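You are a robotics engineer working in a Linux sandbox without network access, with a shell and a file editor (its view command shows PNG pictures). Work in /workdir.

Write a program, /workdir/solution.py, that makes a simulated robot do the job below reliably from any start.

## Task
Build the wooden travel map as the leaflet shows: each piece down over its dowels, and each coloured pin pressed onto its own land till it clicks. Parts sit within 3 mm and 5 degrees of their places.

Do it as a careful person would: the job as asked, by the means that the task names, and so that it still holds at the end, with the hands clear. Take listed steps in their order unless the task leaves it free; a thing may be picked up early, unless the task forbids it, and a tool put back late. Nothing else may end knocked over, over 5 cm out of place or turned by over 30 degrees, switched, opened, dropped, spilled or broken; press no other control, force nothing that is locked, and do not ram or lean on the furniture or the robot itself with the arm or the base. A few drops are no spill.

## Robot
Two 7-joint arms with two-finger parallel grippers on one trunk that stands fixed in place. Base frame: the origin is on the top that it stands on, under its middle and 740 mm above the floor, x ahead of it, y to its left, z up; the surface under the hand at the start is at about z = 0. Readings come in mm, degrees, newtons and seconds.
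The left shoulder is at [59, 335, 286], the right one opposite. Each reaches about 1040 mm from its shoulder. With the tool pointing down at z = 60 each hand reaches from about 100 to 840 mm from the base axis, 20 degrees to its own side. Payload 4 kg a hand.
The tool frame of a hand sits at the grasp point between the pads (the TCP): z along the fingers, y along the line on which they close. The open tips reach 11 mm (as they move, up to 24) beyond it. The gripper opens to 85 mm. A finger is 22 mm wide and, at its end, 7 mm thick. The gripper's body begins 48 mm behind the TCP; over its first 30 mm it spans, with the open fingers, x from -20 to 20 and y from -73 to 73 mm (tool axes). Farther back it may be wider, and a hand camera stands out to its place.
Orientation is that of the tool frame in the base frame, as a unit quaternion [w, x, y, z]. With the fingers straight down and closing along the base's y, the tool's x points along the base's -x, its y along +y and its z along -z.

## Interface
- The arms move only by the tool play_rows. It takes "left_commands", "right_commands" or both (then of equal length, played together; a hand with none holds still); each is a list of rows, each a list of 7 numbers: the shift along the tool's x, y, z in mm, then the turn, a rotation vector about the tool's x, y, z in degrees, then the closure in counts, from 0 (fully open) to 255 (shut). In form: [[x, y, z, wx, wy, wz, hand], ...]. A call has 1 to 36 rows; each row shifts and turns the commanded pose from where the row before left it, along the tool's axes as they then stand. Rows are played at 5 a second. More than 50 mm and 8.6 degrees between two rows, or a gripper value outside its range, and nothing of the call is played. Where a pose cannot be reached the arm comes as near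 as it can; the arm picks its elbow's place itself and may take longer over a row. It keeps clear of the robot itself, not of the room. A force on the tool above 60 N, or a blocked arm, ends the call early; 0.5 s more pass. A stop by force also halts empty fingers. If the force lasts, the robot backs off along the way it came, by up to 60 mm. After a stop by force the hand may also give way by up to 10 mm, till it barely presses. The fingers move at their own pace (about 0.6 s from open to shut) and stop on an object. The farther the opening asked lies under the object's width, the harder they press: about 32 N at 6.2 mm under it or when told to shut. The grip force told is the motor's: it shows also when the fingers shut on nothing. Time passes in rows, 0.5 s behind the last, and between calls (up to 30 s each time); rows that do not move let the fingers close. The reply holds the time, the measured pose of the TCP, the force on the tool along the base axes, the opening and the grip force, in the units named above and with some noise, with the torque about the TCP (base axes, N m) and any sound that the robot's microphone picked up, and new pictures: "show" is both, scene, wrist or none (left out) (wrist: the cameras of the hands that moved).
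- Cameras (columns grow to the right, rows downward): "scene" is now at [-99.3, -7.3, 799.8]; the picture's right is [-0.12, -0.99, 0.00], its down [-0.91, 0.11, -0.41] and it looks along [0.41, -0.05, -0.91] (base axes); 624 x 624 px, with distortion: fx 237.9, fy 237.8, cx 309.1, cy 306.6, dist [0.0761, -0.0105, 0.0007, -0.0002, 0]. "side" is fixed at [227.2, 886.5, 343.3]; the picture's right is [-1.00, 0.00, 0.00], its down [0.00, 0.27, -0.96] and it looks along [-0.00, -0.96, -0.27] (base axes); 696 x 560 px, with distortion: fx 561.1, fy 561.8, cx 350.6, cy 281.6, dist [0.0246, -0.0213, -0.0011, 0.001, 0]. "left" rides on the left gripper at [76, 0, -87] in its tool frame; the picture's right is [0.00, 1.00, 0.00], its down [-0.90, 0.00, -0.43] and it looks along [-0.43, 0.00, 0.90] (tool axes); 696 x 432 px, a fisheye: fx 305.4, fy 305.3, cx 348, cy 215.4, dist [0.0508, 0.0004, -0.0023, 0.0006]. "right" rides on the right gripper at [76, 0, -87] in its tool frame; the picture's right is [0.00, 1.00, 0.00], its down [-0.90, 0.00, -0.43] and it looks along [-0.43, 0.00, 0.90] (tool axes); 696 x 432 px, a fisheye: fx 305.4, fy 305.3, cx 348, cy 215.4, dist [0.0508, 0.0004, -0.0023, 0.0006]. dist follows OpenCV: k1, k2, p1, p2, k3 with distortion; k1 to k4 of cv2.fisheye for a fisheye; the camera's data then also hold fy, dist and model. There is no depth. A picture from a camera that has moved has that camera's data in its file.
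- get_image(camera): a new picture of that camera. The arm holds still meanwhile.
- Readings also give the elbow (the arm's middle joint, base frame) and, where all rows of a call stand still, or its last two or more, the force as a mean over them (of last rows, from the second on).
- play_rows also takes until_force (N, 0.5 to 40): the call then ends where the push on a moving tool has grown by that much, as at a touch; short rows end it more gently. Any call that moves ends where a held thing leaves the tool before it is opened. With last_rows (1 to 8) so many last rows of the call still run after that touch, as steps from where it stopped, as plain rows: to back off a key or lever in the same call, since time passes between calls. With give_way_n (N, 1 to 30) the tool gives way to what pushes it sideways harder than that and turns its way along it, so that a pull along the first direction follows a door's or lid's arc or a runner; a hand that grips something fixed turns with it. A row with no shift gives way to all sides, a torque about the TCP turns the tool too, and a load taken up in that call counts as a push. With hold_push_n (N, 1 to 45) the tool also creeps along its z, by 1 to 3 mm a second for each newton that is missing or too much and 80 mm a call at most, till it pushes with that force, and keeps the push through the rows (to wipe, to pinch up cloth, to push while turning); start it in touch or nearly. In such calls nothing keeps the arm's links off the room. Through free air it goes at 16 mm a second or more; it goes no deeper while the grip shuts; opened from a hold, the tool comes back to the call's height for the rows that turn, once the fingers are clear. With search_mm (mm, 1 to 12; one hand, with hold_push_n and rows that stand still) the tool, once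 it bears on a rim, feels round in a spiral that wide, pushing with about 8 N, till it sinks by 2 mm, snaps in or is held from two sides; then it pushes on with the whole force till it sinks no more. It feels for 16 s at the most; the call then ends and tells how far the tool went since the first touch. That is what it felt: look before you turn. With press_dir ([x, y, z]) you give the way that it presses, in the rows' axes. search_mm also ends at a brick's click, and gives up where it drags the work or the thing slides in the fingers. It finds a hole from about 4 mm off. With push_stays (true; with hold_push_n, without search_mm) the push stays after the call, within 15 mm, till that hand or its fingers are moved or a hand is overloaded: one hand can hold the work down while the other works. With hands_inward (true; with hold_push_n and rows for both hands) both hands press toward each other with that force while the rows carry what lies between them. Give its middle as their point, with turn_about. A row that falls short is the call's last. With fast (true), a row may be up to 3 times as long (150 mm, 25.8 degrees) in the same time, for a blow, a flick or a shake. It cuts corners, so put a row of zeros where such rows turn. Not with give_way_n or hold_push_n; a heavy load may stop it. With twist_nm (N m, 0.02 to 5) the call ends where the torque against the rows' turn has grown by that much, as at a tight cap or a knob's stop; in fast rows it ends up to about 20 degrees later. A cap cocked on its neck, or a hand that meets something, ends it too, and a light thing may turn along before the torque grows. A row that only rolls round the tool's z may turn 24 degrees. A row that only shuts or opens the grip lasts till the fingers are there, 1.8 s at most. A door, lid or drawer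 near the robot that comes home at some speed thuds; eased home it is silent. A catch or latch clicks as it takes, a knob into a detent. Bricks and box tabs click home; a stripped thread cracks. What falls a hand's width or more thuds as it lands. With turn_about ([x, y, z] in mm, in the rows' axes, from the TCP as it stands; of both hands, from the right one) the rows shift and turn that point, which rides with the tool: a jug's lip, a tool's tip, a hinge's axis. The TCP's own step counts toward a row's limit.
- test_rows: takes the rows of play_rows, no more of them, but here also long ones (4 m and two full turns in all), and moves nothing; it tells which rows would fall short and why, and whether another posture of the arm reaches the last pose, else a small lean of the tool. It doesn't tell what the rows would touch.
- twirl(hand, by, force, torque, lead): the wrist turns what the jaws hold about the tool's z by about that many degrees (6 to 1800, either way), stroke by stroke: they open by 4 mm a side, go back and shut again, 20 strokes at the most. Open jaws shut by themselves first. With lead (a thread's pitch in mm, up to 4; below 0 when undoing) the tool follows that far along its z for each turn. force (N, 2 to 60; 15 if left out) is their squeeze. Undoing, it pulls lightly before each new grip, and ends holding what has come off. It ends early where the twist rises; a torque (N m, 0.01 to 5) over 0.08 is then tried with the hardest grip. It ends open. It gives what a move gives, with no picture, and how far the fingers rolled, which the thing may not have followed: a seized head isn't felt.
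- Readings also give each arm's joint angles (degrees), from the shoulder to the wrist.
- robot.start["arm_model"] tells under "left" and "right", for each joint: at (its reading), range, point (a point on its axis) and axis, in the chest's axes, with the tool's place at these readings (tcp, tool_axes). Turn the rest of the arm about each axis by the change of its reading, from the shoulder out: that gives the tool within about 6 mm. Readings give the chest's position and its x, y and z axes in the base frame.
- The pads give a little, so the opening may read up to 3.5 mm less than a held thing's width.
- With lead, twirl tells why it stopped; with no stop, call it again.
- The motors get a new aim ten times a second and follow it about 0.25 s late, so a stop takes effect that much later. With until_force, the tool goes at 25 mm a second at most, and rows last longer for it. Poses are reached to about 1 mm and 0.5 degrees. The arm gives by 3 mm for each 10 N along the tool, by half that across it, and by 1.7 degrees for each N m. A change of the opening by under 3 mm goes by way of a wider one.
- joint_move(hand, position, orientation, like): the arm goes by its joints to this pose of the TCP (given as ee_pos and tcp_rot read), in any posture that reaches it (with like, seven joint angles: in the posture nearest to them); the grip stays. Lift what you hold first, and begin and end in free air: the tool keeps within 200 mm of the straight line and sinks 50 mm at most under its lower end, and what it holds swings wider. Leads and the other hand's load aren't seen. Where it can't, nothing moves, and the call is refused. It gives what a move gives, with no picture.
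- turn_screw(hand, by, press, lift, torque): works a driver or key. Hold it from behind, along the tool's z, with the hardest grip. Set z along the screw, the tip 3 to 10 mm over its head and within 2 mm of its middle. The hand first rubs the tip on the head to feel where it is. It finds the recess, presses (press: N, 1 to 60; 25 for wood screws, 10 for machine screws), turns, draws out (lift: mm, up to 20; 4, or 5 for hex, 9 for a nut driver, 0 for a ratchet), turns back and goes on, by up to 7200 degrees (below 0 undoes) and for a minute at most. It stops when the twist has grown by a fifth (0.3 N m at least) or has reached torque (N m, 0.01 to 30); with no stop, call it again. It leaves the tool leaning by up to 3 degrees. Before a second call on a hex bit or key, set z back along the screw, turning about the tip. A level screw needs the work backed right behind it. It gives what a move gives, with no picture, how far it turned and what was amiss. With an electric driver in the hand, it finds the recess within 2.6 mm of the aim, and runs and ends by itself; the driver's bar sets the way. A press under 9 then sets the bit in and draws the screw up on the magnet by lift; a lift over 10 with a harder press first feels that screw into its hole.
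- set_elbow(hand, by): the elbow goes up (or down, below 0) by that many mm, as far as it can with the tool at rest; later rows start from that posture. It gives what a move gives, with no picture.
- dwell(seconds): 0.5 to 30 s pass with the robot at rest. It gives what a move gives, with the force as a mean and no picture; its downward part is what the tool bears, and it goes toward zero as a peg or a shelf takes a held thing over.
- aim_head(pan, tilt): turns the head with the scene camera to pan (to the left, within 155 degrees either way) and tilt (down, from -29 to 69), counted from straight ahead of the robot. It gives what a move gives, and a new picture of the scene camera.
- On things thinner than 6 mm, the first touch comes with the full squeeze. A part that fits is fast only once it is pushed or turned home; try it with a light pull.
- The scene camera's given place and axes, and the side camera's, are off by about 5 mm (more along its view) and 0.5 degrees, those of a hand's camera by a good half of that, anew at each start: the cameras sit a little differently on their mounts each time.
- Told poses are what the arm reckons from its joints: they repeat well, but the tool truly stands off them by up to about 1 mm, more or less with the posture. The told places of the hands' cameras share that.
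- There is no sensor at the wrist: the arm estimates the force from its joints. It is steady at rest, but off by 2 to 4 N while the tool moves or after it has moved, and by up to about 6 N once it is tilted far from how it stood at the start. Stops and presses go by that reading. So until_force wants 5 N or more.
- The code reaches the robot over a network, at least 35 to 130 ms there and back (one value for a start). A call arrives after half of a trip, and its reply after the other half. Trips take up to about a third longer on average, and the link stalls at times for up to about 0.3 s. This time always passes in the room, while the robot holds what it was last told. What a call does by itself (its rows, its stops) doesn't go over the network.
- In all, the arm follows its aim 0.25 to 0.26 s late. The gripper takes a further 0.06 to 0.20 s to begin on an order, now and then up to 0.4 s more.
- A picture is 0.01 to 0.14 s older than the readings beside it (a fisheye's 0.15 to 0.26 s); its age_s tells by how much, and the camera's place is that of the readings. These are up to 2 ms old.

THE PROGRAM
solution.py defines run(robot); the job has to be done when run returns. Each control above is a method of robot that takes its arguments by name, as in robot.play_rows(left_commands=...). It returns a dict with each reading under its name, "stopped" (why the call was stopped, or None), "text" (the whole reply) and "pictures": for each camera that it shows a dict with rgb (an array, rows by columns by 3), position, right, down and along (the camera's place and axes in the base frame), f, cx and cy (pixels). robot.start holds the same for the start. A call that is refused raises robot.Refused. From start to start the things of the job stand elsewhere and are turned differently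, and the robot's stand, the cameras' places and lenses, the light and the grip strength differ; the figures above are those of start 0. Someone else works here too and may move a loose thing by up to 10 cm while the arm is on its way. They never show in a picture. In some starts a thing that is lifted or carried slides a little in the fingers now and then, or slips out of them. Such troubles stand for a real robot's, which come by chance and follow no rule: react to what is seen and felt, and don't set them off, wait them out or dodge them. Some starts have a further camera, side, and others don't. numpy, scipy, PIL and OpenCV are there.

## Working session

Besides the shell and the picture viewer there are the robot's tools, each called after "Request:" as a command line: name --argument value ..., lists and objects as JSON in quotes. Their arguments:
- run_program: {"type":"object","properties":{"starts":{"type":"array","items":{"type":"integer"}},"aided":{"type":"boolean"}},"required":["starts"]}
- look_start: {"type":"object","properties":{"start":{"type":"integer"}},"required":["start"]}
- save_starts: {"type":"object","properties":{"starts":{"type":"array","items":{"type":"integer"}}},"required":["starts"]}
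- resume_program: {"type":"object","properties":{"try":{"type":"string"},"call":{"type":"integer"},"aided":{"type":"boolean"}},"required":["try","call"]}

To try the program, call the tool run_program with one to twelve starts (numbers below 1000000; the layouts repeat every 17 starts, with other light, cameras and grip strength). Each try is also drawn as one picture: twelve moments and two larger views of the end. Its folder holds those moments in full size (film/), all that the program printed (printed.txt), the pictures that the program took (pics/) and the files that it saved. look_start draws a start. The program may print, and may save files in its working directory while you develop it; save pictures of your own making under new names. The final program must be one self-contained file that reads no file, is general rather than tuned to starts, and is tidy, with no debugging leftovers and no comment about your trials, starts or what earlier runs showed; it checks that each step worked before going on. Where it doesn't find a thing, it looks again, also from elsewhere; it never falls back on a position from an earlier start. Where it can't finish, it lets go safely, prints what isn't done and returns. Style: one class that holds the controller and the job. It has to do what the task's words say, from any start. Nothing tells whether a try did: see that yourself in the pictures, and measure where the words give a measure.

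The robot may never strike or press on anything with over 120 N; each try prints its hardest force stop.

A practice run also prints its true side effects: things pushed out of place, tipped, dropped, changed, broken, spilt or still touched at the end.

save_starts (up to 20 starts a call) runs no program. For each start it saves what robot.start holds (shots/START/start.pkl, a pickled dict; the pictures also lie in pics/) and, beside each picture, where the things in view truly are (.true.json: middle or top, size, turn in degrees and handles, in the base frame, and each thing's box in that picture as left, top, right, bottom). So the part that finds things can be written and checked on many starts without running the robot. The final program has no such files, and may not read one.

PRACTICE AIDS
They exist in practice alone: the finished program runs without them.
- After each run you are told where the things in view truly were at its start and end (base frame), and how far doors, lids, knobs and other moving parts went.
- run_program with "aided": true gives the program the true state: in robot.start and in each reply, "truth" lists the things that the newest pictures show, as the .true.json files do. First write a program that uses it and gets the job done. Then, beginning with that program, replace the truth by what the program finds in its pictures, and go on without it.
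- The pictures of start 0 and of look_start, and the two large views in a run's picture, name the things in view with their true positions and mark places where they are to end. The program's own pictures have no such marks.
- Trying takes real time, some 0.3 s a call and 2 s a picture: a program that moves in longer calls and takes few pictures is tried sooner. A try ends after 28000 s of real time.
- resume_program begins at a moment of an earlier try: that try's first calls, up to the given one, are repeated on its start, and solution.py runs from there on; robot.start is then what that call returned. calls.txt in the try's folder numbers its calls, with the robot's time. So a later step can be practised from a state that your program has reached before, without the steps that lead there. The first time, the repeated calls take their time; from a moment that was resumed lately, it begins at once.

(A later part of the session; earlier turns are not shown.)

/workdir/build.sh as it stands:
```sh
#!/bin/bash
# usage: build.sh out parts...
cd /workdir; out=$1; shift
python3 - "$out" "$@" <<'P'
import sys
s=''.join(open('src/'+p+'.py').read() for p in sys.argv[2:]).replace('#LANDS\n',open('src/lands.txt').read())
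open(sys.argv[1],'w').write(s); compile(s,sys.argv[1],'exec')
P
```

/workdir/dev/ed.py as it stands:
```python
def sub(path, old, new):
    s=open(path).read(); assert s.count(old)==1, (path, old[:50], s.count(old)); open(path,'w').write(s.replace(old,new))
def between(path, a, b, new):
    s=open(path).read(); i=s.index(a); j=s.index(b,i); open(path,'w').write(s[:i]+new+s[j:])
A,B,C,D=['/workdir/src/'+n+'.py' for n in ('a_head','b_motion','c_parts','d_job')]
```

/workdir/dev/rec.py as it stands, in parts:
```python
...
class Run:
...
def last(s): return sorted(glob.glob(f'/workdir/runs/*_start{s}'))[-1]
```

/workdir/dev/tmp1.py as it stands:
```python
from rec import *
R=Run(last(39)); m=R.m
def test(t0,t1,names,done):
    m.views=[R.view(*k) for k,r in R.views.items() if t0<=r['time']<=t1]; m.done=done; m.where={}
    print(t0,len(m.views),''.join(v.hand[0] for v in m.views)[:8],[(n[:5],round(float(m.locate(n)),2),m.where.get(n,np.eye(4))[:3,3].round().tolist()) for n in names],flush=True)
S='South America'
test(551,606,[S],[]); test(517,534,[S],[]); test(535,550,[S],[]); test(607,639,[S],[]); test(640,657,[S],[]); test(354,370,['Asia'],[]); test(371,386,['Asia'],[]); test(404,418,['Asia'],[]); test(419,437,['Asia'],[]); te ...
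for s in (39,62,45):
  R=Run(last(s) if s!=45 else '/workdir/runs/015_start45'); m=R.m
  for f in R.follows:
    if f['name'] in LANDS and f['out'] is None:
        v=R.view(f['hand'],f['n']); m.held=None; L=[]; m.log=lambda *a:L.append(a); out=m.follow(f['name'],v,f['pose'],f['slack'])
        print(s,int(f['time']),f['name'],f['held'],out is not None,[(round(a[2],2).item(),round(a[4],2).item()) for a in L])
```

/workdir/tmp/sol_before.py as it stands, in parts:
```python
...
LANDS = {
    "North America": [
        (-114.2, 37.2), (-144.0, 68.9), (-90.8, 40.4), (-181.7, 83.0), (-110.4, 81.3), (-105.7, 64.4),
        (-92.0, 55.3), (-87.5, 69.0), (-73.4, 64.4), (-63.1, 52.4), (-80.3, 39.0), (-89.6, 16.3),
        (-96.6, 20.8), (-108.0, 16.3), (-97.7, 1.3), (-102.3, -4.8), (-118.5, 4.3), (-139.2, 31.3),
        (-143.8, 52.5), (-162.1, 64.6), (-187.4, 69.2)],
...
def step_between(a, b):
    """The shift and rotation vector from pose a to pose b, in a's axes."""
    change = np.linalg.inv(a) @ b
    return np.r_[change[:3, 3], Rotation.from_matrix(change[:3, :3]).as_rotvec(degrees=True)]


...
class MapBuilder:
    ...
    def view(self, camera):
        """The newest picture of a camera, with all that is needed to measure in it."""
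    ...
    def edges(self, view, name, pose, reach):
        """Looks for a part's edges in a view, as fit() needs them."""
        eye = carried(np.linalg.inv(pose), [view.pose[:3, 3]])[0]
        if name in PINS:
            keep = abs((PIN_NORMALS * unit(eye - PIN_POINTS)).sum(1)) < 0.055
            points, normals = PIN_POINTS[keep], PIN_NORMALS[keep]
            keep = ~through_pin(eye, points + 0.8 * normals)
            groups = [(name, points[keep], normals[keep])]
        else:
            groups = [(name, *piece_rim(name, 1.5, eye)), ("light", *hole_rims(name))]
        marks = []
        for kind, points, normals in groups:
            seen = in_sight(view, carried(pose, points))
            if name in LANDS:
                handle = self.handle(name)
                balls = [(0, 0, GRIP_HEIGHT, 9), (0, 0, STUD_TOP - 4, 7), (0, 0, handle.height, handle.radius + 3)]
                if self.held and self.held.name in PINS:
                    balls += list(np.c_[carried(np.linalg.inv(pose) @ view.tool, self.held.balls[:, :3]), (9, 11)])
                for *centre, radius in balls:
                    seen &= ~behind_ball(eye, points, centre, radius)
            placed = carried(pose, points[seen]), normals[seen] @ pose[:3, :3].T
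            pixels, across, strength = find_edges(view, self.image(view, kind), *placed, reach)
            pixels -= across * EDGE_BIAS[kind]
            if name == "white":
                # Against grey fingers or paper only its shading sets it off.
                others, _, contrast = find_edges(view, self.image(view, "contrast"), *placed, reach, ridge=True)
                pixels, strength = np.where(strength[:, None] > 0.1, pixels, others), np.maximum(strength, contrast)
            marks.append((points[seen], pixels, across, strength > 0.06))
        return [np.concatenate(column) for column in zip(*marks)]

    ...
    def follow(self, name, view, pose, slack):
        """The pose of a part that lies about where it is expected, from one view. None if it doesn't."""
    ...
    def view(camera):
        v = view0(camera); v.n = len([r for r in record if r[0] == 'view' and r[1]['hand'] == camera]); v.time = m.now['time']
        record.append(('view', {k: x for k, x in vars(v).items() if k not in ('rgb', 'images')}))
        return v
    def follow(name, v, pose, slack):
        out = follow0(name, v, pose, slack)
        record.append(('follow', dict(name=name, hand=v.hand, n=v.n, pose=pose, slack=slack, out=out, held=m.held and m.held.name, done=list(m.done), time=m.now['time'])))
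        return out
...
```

```bash
cd /workdir; cd dev; python3 - <<'E'
from ed import *
sub(C,'''            if name == "white":
                # Against grey fingers or paper only its shading sets it off.
''','''            if kind == "white" or kind in LANDS:
                # Against its own colour only the shading sets it off.
''')
E
cd ..; ./build.sh solution.py a_head b_motion c_parts d_job t_dev; cd dev; cat > cmp.py <<'E'
from rec import *
import importlib.util
spec=importlib.util.spec_from_file_location('old','/workdir/tmp/sol_before.py'); old=importlib.util.module_from_spec(spec); spec.loader.exec_module(old)
D={}
for s in sys.argv[1:]:
  R=Run(last(int(s))); m=R.m; o=old.MapBuilder(SimpleNamespace(start=dict(time=0))); o.__dict__.update(m.__dict__)
  for f in R.follows:
    if f['name'] in LANDS and f['out'] is not None:
        v=R.view(f['hand'],f['n']); a=o.follow(f['name'],v,f['pose'],f['slack']); b=m.follow(f['name'],v,f['pose'],f['slack'])
        kind='held' if f['held']==f['name'] else 'sight' if f['held'] else 'loose'
        if a is None or b is None: print(s,int(f['time']),f['name'],kind,a is None,b is None); continue
        d=step_between(a,b); D.setdefault(kind,[]).append(d)
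        if abs(d[:2]).max()>.4 or abs(d[5])>.5: print(s,int(f['time']),f['name'],kind,d)
for k,d in D.items(): print(k,len(d),np.sqrt(np.mean(np.square(d),0)),abs(np.array(d)).max(0))
E
(timeout 570 python3 tmp1.py > ../tmp/g1.txt & timeout 570 python3 cmp.py 18 19 24 29 30 31 34 35 40 > ../tmp/g2.txt; wait); cat ../tmp/g1.txt | cut -c1-230; echo; cat ../tmp/g2.txt
```

```text
551 15 llllllll [('South', 0.71, [480.0, 32.0, 24.0])]
517 4 rrrr [('South', 0.75, [480.0, 32.0, 24.0])]
535 3 rrr [('South', 0.71, [480.0, 32.0, 24.0])]
607 3 rrr [('South', 0.64, [480.0, 32.0, 24.0])]
640 3 rrr [('South', 0.66, [480.0, 31.0, 24.0])]
354 4 llll [('Asia', 0.81, [509.0, 135.0, 38.0])]
371 2 ll [('Asia', 0.65, [509.0, 135.0, 38.0])]
404 2 ll [('Asia', 0.64, [521.0, 124.0, 34.0])]
419 2 ll [('Asia', 0.68, [521.0, 124.0, 34.0])]
762 3 rrr [('North', 0.75, [454.0, 215.0, 16.0]), ('Green', 0.94, [511.0, 154.0, 16.0]), ('Europ', 0.66, [499.0, 72.0, 16.0]), ('Asia', 0.59, [496.0, -7.0, 16.0]), ('Afric', 0.86, [430.0, 68.0, 16.0])]
39 785 South America None True [(0.74, 0.6399999856948853), (0.74, 0.6399999856948853)]
39 1405 North America red False [(0.05, 0.03999999910593033), (0.06, 0.03999999910593033)]
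62 960 Africa green False [(0.62, 0.30000001192092896), (0.62, 0.30000001192092896)]
62 1153 Australia purple True [(0.8, 0.41999998688697815)]
45 879 Europe blue True [(0.69, 0.550000011920929), (0.7, 0.550000011920929)]
45 992 Australia purple False [(0.08, 0.009999999776482582), (0.06, -0.019999999552965164)]
45 1188 Greenland white False [(0.37, 0.12999999523162842), (0.19, 0.3100000023841858)]
45 1279 Greenland white False [(0.23, 0.11999999731779099), (0.19, 0.38999998569488525)]

19 328 Africa loose [ 0.43  0.09  0.43 -0.12 -0.16  0.09]
loose 162 [0.04 0.04 0.07 0.11 0.03 0.02] [0.43 0.34 0.6  1.22 0.25 0.11]
held 80 [0.05 0.03 0.04 0.15 0.17 0.08] [0.28 0.19 0.17 0.81 0.96 0.37]
sight 63 [0.08 0.05 0.15 0.01 0.03 0.06] [0.35 0.23 0.83 0.04 0.15 0.19]
```

```bash
cd /workdir; ls; ls src; wc -l src/*; cat build.sh; cat src/a_head.py
```

```text
build.sh
dev
pics
runs
shots
solution.py
src
src_v3
src_v4
start0
tmp
a_head.py
b_motion.py
c_parts.py
d_job.py
lands.txt
t_dev.py
t_drop.py
t_fix.py
t_push.py
t_stress.py
t_survey.py
  395 src/a_head.py
  327 src/b_motion.py
  195 src/c_parts.py
  420 src/d_job.py
   33 src/lands.txt
   23 src/t_dev.py
   42 src/t_drop.py
   29 src/t_fix.py
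   14 src/t_push.py
   41 src/t_stress.py
   23 src/t_survey.py
 1542 total
#!/bin/bash
# usage: build.sh out parts...
cd /workdir; out=$1; shift
python3 - "$out" "$@" <<'P'
import sys
s=''.join(open('src/'+p+'.py').read() for p in sys.argv[2:]).replace('#LANDS\n',open('src/lands.txt').read())
open(sys.argv[1],'w').write(s); compile(s,sys.argv[1],'exec')
P
"""Builds the wooden travel map: eight pieces down over their dowels, then seven pins onto their lands.

Lengths are in mm, angles in degrees. A pose is a 4 x 4 matrix in the base frame.
"""
from types import SimpleNamespace

import cv2
import numpy as np
from scipy import ndimage
from scipy.optimize import least_squares
from scipy.spatial.transform import Rotation

# The kit. The board's frame lies in the middle of its face, x to the east and y to the north.
# Each land lists its knob, its two holes and then its outline, clockwise.
#LANDS
# The pins in the leaflet's order, each with its land.
PINS = {"white": "Greenland", "red": "North America", "yellow": "South America", "green": "Africa",
        "blue": "Europe", "orange": "Asia", "purple": "Australia"}
PARTS = (*LANDS, *PINS)
BOARD_HALF, BOARD_TOP, DOWEL = np.array([200.0, 120.0]), 15.0, 8.0
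PRINT_SCALE, PRINT_SHIFT = np.array([0.9858, 0.9829]), np.array([0.17, 0.08])
PIECE_TOP, GRIP_HEIGHT, KNOB_TOP, STUD_TOP, HOLE_RADIUS, KNOB_RADIUS = 9.0, 16.5, 21.0, 29.0, 3.1, 6.0
PIN_TOP, HEAD_HEIGHT, HEAD_RADIUS, FOOT_RADIUS, PIN_LYING = 28.0, 21.0, 9.5, 7.0, 83.0
# A pin's profile: radius, height, and the angle by which its surface faces up.
PIN_PROFILE = np.array([(6.7, 0, -90), (7, 0.3, 0), (7, 10, 0), (7.3, 13, -14), (8.1, 15.3, -21), (9, 17.5, -15),
                        (9.5, 21, 0), (9, 24, 23), (7.2, 26.4, 53), (4, 27.7, 78), (0, 28, 90)])
LEAFLET_WIDTH, LEAFLET_LENGTH, LEAFLET_LEAN = 425.0, 300.0, 30.0
# Colours as (log red/green, log blue/green) under white light; with each, the share of it that still counts.
HUES = {"red": (1.08, -0.06, 0.5), "yellow": (0.13, -1.19, 0.5), "green": (-0.75, -0.54, 0.5),
        "blue": (-0.47, 0.66, 0.5), "orange": (0.58, -0.82, 0.62), "purple": (0.61, 0.93, 0.5),
        "knob": (0.28, -1.1, 0.45)}
BOARD_HUE = np.array([-0.295, 0.12])
# By how many pixels a part looks wider than it is, in the image that shows it.
EDGE_BIAS = {**dict.fromkeys(LANDS, 0.25), **dict.fromkeys(PINS, -0.55), "white": 0.45, "light": 0.25}

# The robot.
SIDE, OTHER = {"left": 1, "right": -1}, {"left": "right", "right": "left"}
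SHOULDER, UPPER_ARM, FOREARM, WRIST, SWIVEL = np.array([59.0, 335.0, 286.0]), 421.0, 314.5, 309.5, 15.0
FINGERS_DOWN = np.diag([-1.0, 1.0, -1.0])
FINGER_TIP, MAX_ROWS, LENS_ANGLE = 23.6, 36, 1.115
OPEN, WIDE, HOVER, CRUISE, MARGIN, MAX_TILT, UPRIGHT = 34.0, 85.0, 75.0, 90.0, 10.0, 56.0, 0.995
YAWS, PITCHES = np.arange(0, 360, 10), np.arange(-60, 61, 10)
LOOKOUTS = np.array([(200, 40), (130, 170), (250, 320), (370, 120), (520, 50), (540, 330), (500, 540), (220, 520)])
WORKSPACE = 745
TABLE_X, TABLE_Y = np.arange(0, 741, 5), np.arange(-700, 701, 5)
TABLE = np.stack(np.meshgrid(TABLE_X, TABLE_Y, 0, indexing="ij"), -1).reshape(-1, 3)


def unit(v):
    return v / np.linalg.norm(v, axis=-1, keepdims=True)


def frame(position=(0, 0, 0), yaw=0, pitch=0, roll=0):
    """The pose, or array of poses, with this position and these Euler angles."""
    position = np.asarray(position, float)
    angles = np.stack(np.broadcast_arrays(yaw, pitch, roll, position[..., 0])[:3], -1)
    pose = np.zeros(angles.shape[:-1] + (4, 4))
    matrices = Rotation.from_euler("ZYX", angles.reshape(-1, 3), degrees=True).as_matrix()
    pose[..., :3, :3] = matrices.reshape(angles.shape[:-1] + (3, 3))
    pose[..., :3, 3], pose[..., 3, 3] = position, 1
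    return pose


def tool(point, yaw=0, pitch=0, roll=0, back=0):
    """A tool pose whose fingers point at a point from `back` before it. Pitch raises the camera."""
    pose = frame(point, yaw, pitch, roll)
    pose[..., :3, :3] = pose[..., :3, :3] @ FINGERS_DOWN
    pose[..., :3, 3] -= pose[..., :3, 2] * np.asarray(back)[..., None]
    return pose


def step_pose(step):
    """The pose that a shift and a rotation vector stand for."""
    pose = frame(step[:3])
    pose[:3, :3] = Rotation.from_rotvec(step[3:6], degrees=True).as_matrix()
    return pose


def step_between(a, b):
    """The shift and rotation vector from pose a to pose b, in a's axes."""
    change = np.linalg.inv(a) @ b
    return np.r_[change[:3, 3], Rotation.from_matrix(change[:3, :3]).as_rotvec(degrees=True)]


def carried(pose, points):
    """Points of a frame, or of many frames, in the frame's parent."""
    return np.asarray(points) @ np.swapaxes(pose[..., :3, :3], -1, -2) + pose[..., None, :3, 3]


def at_height(points, z):
    return np.c_[points, np.full(len(points), z)]


def grid(*axes):
    return np.stack(np.meshgrid(*axes, indexing="ij"), -1).reshape(-1, len(axes))


def wrapped(angle):
    return (angle + 180) % 360 - 180


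def angle_about(a, b, axis):
    return np.degrees(np.arctan2((np.cross(a, b) * axis).sum(-1), (a * b).sum(-1)))


def border(corners, spacing, trim=1.5):
    """Points along a clockwise polygon, short of its corners, and their outward normals."""
    points, normals = [], []
    for a, b in zip(corners, np.roll(corners, -1, 0)):
        length = np.linalg.norm(b - a)
        along = np.linspace(trim, length - trim, max(2, round(length / spacing)))
        points.append(a + along[:, None] * (b - a) / length)
        normals.append(np.tile([a[1] - b[1], b[0] - a[0]], (len(along), 1)) / length)
    return np.vstack(points), np.vstack(normals)


def piece_rim(name, spacing, eye=(0, 0, 1e3)):
    """Points and normals round a piece as it shows from an eye, or from many. Its frame lies under the knob."""
    points, normals = (at_height(part, 0) for part in border(np.subtract(LANDS[name][3:], LANDS[name][0]), spacing))
    turned_away = ((np.asarray(eye)[..., None, :] - points) * normals).sum(-1, keepdims=True) < 0
    return points + turned_away * (0, 0, PIECE_TOP), normals


def hole_rims(name):
    ring = frame(yaw=np.arange(0, 360, 24))[:, :2, 0]
    points = np.vstack([np.subtract(hole, LANDS[name][0]) + HOLE_RADIUS * ring for hole in LANDS[name][1:3]])
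    return at_height(points, PIECE_TOP), at_height(np.vstack([-ring, -ring]), 0)


def behind_ball(eye, points, centre, radius):
    """Which points a ball hides."""
    toward, to_ball = unit(eye - points), centre - points
    return (np.linalg.norm(np.cross(to_ball, toward), axis=1) < radius) & ((to_ball * toward).sum(1) > radius / 2)


def pin_surface():
    """Points and normals all over a pin. Its frame lies under its foot."""
    lengths = np.r_[0, np.cumsum(np.linalg.norm(np.diff(PIN_PROFILE, axis=0) / (1.2, 1.2, 6), axis=1))]
    rings = np.array([np.interp(np.arange(lengths[-1]), lengths, column) for column in PIN_PROFILE.T])
    radius, z, slope = np.repeat(rings, 60, axis=1)
    outward = np.tile(frame(yaw=np.arange(0, 360, 6))[:, :2, 0], (rings.shape[1], 1))
    slope = np.radians(slope)
    return np.c_[outward * radius[:, None], z], np.c_[outward * np.cos(slope)[:, None], np.sin(slope)]


PIN_POINTS, PIN_NORMALS = pin_surface()


def through_pin(eye, points):
    """Which of the sight lines through these points meet a pin."""
    along = points[:, None] + np.arange(-28, 29)[:, None] * unit(eye - points)[:, None]
    radius = np.interp(along[..., 2], PIN_PROFILE[:, 1], PIN_PROFILE[:, 0], left=0)
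    return (np.linalg.norm(along[..., :2], axis=-1) < radius).any(1)


def settled(name, pose):
    """A part's pose, level if it nearly is. A pin's is turned about its own axis till its y axis is level."""
    (x, y, z), yaw = pose[:3, 2], np.arctan2(pose[1, 0], pose[0, 0])
    if z > UPRIGHT:
        return backed(frame(middle(pose), np.degrees(yaw)), GRIP_HEIGHT)
    return frame(pose[:3, 3], *np.degrees([np.arctan2(y, x), np.arccos(z)])) if name in PINS else pose


def middle(pose):
    """Where a pin's middle is, or a piece's knob."""
    return carried(pose, [(0, 0, GRIP_HEIGHT)])[..., 0, :]


def extent(name):
    """How far a part reaches from the origin of its frame."""
    return PIN_TOP if name in PINS else np.linalg.norm(piece_rim(name, 10)[0][:, :2], axis=1).max()


def lifted(pose, height):
    return frame((0, 0, height)) @ pose


def backed(pose, distance):
    return pose @ frame((0, 0, -distance))


def posture(hand, pose):
    """The joint angles for a tool pose, the wrist's distance from the shoulder, and the upper arm's rise."""
    mirror, up = np.array([1, -SIDE[hand], 1]), np.array([0, 0, 1.0])
    x, z = pose[..., :3, 0] * mirror, pose[..., :3, 2] * mirror
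    wrist = pose[..., :3, 3] * mirror - WRIST * z - SHOULDER * (1, -1, 1)
    reach = np.linalg.norm(wrist, axis=-1, keepdims=True)
    outward = unit(np.cross(wrist, up))
    foot = np.clip((reach ** 2 + UPPER_ARM ** 2 - FOREARM ** 2) / (2 * reach), 0, UPPER_ARM - 1)
    lean = np.cross(outward, wrist / reach) * np.cos(np.radians(SWIVEL)) + outward * np.sin(np.radians(SWIVEL))
    elbow = wrist / reach * foot + lean * np.sqrt(UPPER_ARM ** 2 - foot ** 2)
    upper, fore = unit(elbow), unit(wrist - elbow)
    hinges = unit(np.cross(up, upper)), unit(np.cross(upper, fore)), unit(np.cross(fore, z))
    joints = [np.degrees(np.arctan2(upper[..., 1], upper[..., 0])), angle_about(up, upper, hinges[0]),
              -angle_about(hinges[0], hinges[1], upper), angle_about(upper, fore, hinges[1]),
              -angle_about(hinges[1], hinges[2], fore), angle_about(fore, z, hinges[2]),
              -angle_about(np.cross(hinges[2], z), -x, z)]
    rise = np.degrees(np.arcsin(wrist[..., 2:] / reach) + np.arccos(foot / UPPER_ARM))
    return np.stack(joints, -1), reach[..., 0], rise[..., 0]


def strain(hand, pose):
    """A cost that is 0 for easy postures, 1 at the arm's limits and steep beyond them."""
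    joints, reach, rise = posture(hand, pose)
    bend, roll = joints[..., 5], joints[..., 6]
    margins = np.stack([(reach - 252) / 40, (726 - reach) / 40, (bend - 16) / 15, (112 - bend) / 15,
                        (152 - roll) / 40, (roll + 160) / 40, (140 - abs(joints[..., 4])) / 30, (84 - rise) / 8])
    return (np.clip(1 - margins, 0, 1) ** 2 + 20 * np.clip(-margins, 0, None)).sum(0)


def hand_shape(opening):
    """Balls (x, y, z, radius) in the tool frame that cover the hand, at one opening or at each of many."""
    finger = [(x, 3.5, z, 3.6) for x in (-8, 0, 8) for z in (FINGER_TIP - 3.2, 10)]
    finger += [(0, 7.5, 8, 7), (-5, 8, -4, 8), (5, 8, -4, 8), (0, 10, -20, 19)]
    half = np.array(finger + [(0, 32, -42, 22), (0, 36, -66, 24), (62, 26, -150, 27)])
    half = half + np.multiply.outer(opening, np.outer([1 / 2] * len(finger) + [1 / 4, 1 / 6, 0], (0, 1, 0, 0)))
    body = [(0, 0, -72, 30), (-28, 0, -100, 36), (5, 0, -112, 44), (56, 0, -108, 16), (85, 0, -99, 22)]
    body += [(0, 0, z, 50) for z in (-160, -210, -260, -310)]
    return np.concatenate([half, half * (1, -1, 1, 1), np.broadcast_to(body, (*np.shape(opening), len(body), 4))], -2)


def tilt(pose):
    """By how much a tool leans from straight down."""
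    return np.degrees(np.arccos(np.clip(-pose[..., 2, 2], -1, 1)))


def piece_grasps(handle):
    """Ways to take a piece: tool poses in its frame, the widths gripped, the openings before, and the costs."""
    grasps = tool((0, 0, handle.height), *grid(YAWS, PITCHES).T)
    slant = grasps[:, 2, 0]
    depth = (GRIP_HEIGHT - PIECE_TOP - 2.3 - (11 - 7 * abs(slant)) * abs(slant)) / -grasps[:, 2, 2]
    grasps = grasps @ frame(np.c_[7 * slant, 0 * depth, depth - FINGER_TIP])
    same = np.ones(len(grasps))
    return grasps, 2 * handle.radius * same, OPEN * same, np.clip(4 - depth, 0, None) ** 2 / 8 + 100 * (depth < 0.5)


def pin_grasps(pose, ground):
    """The same for a pin, which may lie anyhow and hard by something: ground is a map of the heights round it."""
    grasps = tool((0, 0, HEAD_HEIGHT), *grid(YAWS, np.arange(-180, 180, 10)).T)
    if pose[2, 2] < UPRIGHT:
        head = carried(pose, [(0, 0, HEAD_HEIGHT)])[0]
        grasps = np.concatenate([grasps, np.linalg.inv(pose) @ tool(head, *grid(YAWS, (-20, 0, 20)).T)])
    grasps = grasps[(tilt(pose @ grasps) < MAX_TILT) & (abs((pose @ grasps)[:, 2, 1]) < 0.4)]
    which, aside, slack = grid(np.arange(len(grasps)), (0, -6, 6), (OPEN - 2 * HEAD_RADIUS, 6)).T
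    grasps = grasps[which.astype(int)]
    skew, spread = grasps[:, 2, 1], (PIN_POINTS - (0, 0, HEAD_HEIGHT)) @ grasps[:, :3, 1].T
    width = np.ptp(spread, axis=0)
    shift = np.clip(7 * (pose @ grasps)[:, 2, 0] + aside, -7, 7), spread.min(0) + width / 2, 0 * width
    grasps = grasps @ frame(np.transpose(shift))
    # The fingers go as deep as their corners, open or shut, stay clear of the ground.
    corners = np.array([(x, y, 0, share) for x in (-11, -4, 4, 11) for y, share in ((0, 0), (0, 1), (7.5, 1))]
                       + [(-6, 14, -9, 1), (6, 14, -9, 1)])
    corners = corners[:, :3] + (width[:, None] + slack[:, None] * corners[:, 3])[..., None] * (0, 0.5, 0)
    corners = carried(pose @ grasps, np.concatenate([corners, corners * (1, -1, 1)], 1))
    depths = np.arange(-8, 11.1, 0.5)
    corners = corners + depths[:, None, None, None] * (pose @ grasps)[:, None, :3, 2]
    cells = tuple(np.moveaxis(np.rint(corners[..., :2] + WORKSPACE).astype(int).clip(0, len(ground) - 1), -1, 0))
    ground = np.maximum(ground, np.float32(carried(pose, PIN_POINTS)[:, 2].min()))
    clear = [(corners[..., 2] > cv2.dilate(ground, np.ones((size, size)))[cells] + 1.4).all(-1) for size in (3, 7)]
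    depth, safe_depth = depths[np.maximum(np.cumprod(clear, axis=1).sum(1) - 1, 0)]
    cost = np.clip(5 + 2 * abs(skew) - depth, 0, None) ** 2 / 4 + 100 * (depth < 1) + (depth - safe_depth) / 4
    cost += abs(aside) / 15 + 0.7 * (slack < 10) + abs(skew) * (1 + 6 * np.sqrt(np.clip(1 - skew ** 2, 0, 1)))
    return grasps @ frame(np.outer(depth - FINGER_TIP, (0, 0, 1))), width, width + slack, cost


def rod(a, b, radius):
    """An obstacle (pose, half sizes, rounding) round the line from a to b."""
    along = np.subtract(b, a)
    yaw, pitch = np.arctan2(along[1], along[0]), np.arctan2(np.hypot(*along[:2]), along[2])
    return frame(np.add(a, b) / 2, *np.degrees([yaw, pitch])), (0, 0, np.linalg.norm(along) / 2), radius


def clearance(poses, balls, obstacles, bounds=WORKSPACE):
    """The smallest gap between the balls, carried by each pose, and the obstacles or the bounds."""
    points = carried(poses, balls[..., :3])
    gap = (bounds - abs(points[..., :2])).min(-1)
    low, high = points.reshape(-1, 3).min(0), points.reshape(-1, 3).max(0)
    for pose, half, radius in obstacles:
        if np.linalg.norm(pose[:3, 3] - pose[:3, 3].clip(low, high)) > np.linalg.norm(half) + radius + 80:
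            continue
        outside = abs((points - pose[:3, 3]) @ pose[:3, :3]) - half
        distance = np.linalg.norm(np.maximum(outside, 0), axis=-1) + np.minimum(outside.max(-1), 0)
        gap = np.minimum(gap, distance - radius)
    return (gap - balls[..., 3]).min(-1)


def project(view, points):
    """The pixels of points; those that the lens does not take in land far outside the picture."""
    x, y, z = np.moveaxis((points - view.pose[:3, 3]) @ view.pose[:3, :3], -1, 0)
    k, off = view.dist, np.hypot(x, y) + 1e-9
    angle = np.arctan2(off, z)
    if view.fisheye:
        gain = angle * np.polyval([k[3], k[2], k[1], k[0], 1], angle ** 2) / off
    else:
        gain = np.polyval([k[4], k[1], k[0], 1], np.tan(angle) ** 2) * np.tan(angle) / off
    pixels = np.stack([x * gain, y * gain], -1) * view.focal + view.centre
    return np.where((angle < LENS_ANGLE)[..., None], pixels, -1e3)


def rays(view, pixels):
    """The directions in which a hand's camera sees these pixels."""
    flat = cv2.fisheye.undistortPoints(((pixels - view.centre) / view.focal)[None], np.eye(3), np.array(view.dist))[0]
    return unit(at_height(flat, 1)) @ view.pose[:3, :3].T


def sample(image, pixels):
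    """The values of a one-channel image at these pixels, 0 outside it."""
    return ndimage.map_coordinates(image, [pixels[..., 1], pixels[..., 0]], order=1)


def blur(image, sigma):
    return cv2.GaussianBlur(image, (0, 0), sigma)


def match(view, image, plane, reach, points, weights, yaws, cell):
    """The pose in a plane, near its origin, at which weighted points gather the most of an image."""
    size = int(np.linalg.norm(points, axis=1).max() / cell) + 2
    free = int(reach / cell)
    ticks = np.arange(-size - free, size + free + 1) * cell
    flat = sample(image, project(view, carried(plane, at_height(grid(ticks, ticks), 0))))
    flat = blur(flat.reshape(len(ticks), -1).astype(np.float32), 0.7)
    best = (-np.inf, plane)
    for yaw in yaws:
        template = np.zeros((2 * size + 1,) * 2, np.float32)
        np.add.at(template, tuple(np.rint(points @ frame(yaw=yaw)[:2, :2].T / cell + size).astype(int).T), weights)
        _, score, _, (j, i) = cv2.minMaxLoc(cv2.matchTemplate(flat, template, cv2.TM_CCORR))
        if score > best[0]:
            best = (score, plane @ frame(((i - free) * cell, (j - free) * cell, 0), yaw))
    return best


def behind_fingers(view, points):
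    """Which points the hand's own fingers hide from its camera."""
    local = carried(np.linalg.inv(view.tool), np.vstack([points, view.pose[:3, 3]]))
    eye, rays = local[-1], local[:-1] - local[-1]
    hidden = np.zeros(len(points), bool)
    for face in (12, 0, -12):
        share = (face - eye[0]) / np.minimum(rays[:, 0], -1e-6)
        aside, z = abs(eye[1] + share * rays[:, 1]) - view.opening / 2, eye[2] + share * rays[:, 2]
        finger = (z < FINGER_TIP + 1.5) & (aside > -1.5) & (aside < 17)
        hidden |= (share < 1) & (finger | (z < -5) & (aside > -3) & (aside < 45) | (z < -45))
    return hidden


def in_sight(view, points):
    pixels = project(view, points)
    inside = ((pixels > 5) & (pixels < np.array(view.rgb.shape[1::-1]) - 6)).all(-1)
    ahead = unit(points - view.pose[:3, 3]) @ view.pose[:3, 2] > np.cos(LENS_ANGLE - 0.025)
    return inside & ahead & ~behind_fingers(view, points)


def find_edges(view, image, points, normals, reach, ridge=False):
    """Follows each point's normal to the steepest fall of an image (or its crest).

    Gives the pixels found, the normals in the picture and how strong each find is.
    """
    pixels = project(view, points)
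    along = unit(project(view, points + 0.1 * np.cross(normals, unit(points - view.pose[:3, 3]))) - pixels + 1e-12)
    across = along[:, ::-1] * (-1, 1)
    offsets = np.arange(-reach - 1, reach + 1.01, 0.25)
    lines = pixels[:, None] + across[:, None] * offsets[:, None]
    profile = sum(sample(image, lines + shift * along[:, None]) for shift in (-0.7, 0, 0.7)) / 3
    strength = ndimage.gaussian_filter1d(profile, 1.5 if ridge else 2.5, order=0 if ridge else 1, mode="nearest")
    strength = strength if ridge else -4 * strength
    top, each = strength[:, 3:-3].argmax(1) + 3, np.arange(len(points))
    before, peak, after = (strength[each, top + i] for i in (-1, 0, 1))
    offset = offsets[top] + 0.25 * np.clip((before - after) / (2 * (before - 2 * peak + after) - 1e-12), -1, 1)
    return pixels + across * offset[:, None], across, peak * (peak >= np.maximum(before, after))


def fit(measure, views, pose, slack, reaches, expected=None):
    """Moves a pose till a model's edges lie on those in the views.

    measure(view, pose, reach) gives the model's points, their pixels, the normals in the picture, and which
    of them were found. slack is how far the pose may well lie from the expected one, along and about its
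    axes; blur may swell the model a little. Gives the pose and, for each view, how many points agree and how many should.
    """
    expected, swell = pose if expected is None else expected, 0.0
    probes = [step_pose(step) for step in 0.01 * np.eye(6)]
    hold = 1 / np.square([*slack, 0.15])
    for reach in reaches:
        marks = [measure(view, pose, reach) for view in views]

        def misses(trial):
            return [((project(view, carried(trial, points)) - pixels) * across).sum(1)[found] + swell
                    for view, (points, pixels, across, found) in zip(views, marks)]

        for _ in range(4):
            miss = np.concatenate(misses(pose))
            slope = np.stack([(np.concatenate(misses(pose @ probe)) - miss) / 0.01 for probe in probes] + [0 * miss + 1], 1)
            weight = 1 / (1 + (miss / (0.3 * reach)) ** 2)
            pull = slope.T @ (weight * miss) + hold * np.r_[step_between(expected, pose), swell]
            step = -np.linalg.solve(slope.T @ (weight[:, None] * slope) + np.diag(hold), pull)
            pose, swell = pose @ step_pose(step), swell + step[6]
    return pose, np.array([[(abs(miss) < 0.6 * reach).sum(), len(mark[0])] for miss, mark in zip(misses(pose), marks)])
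```

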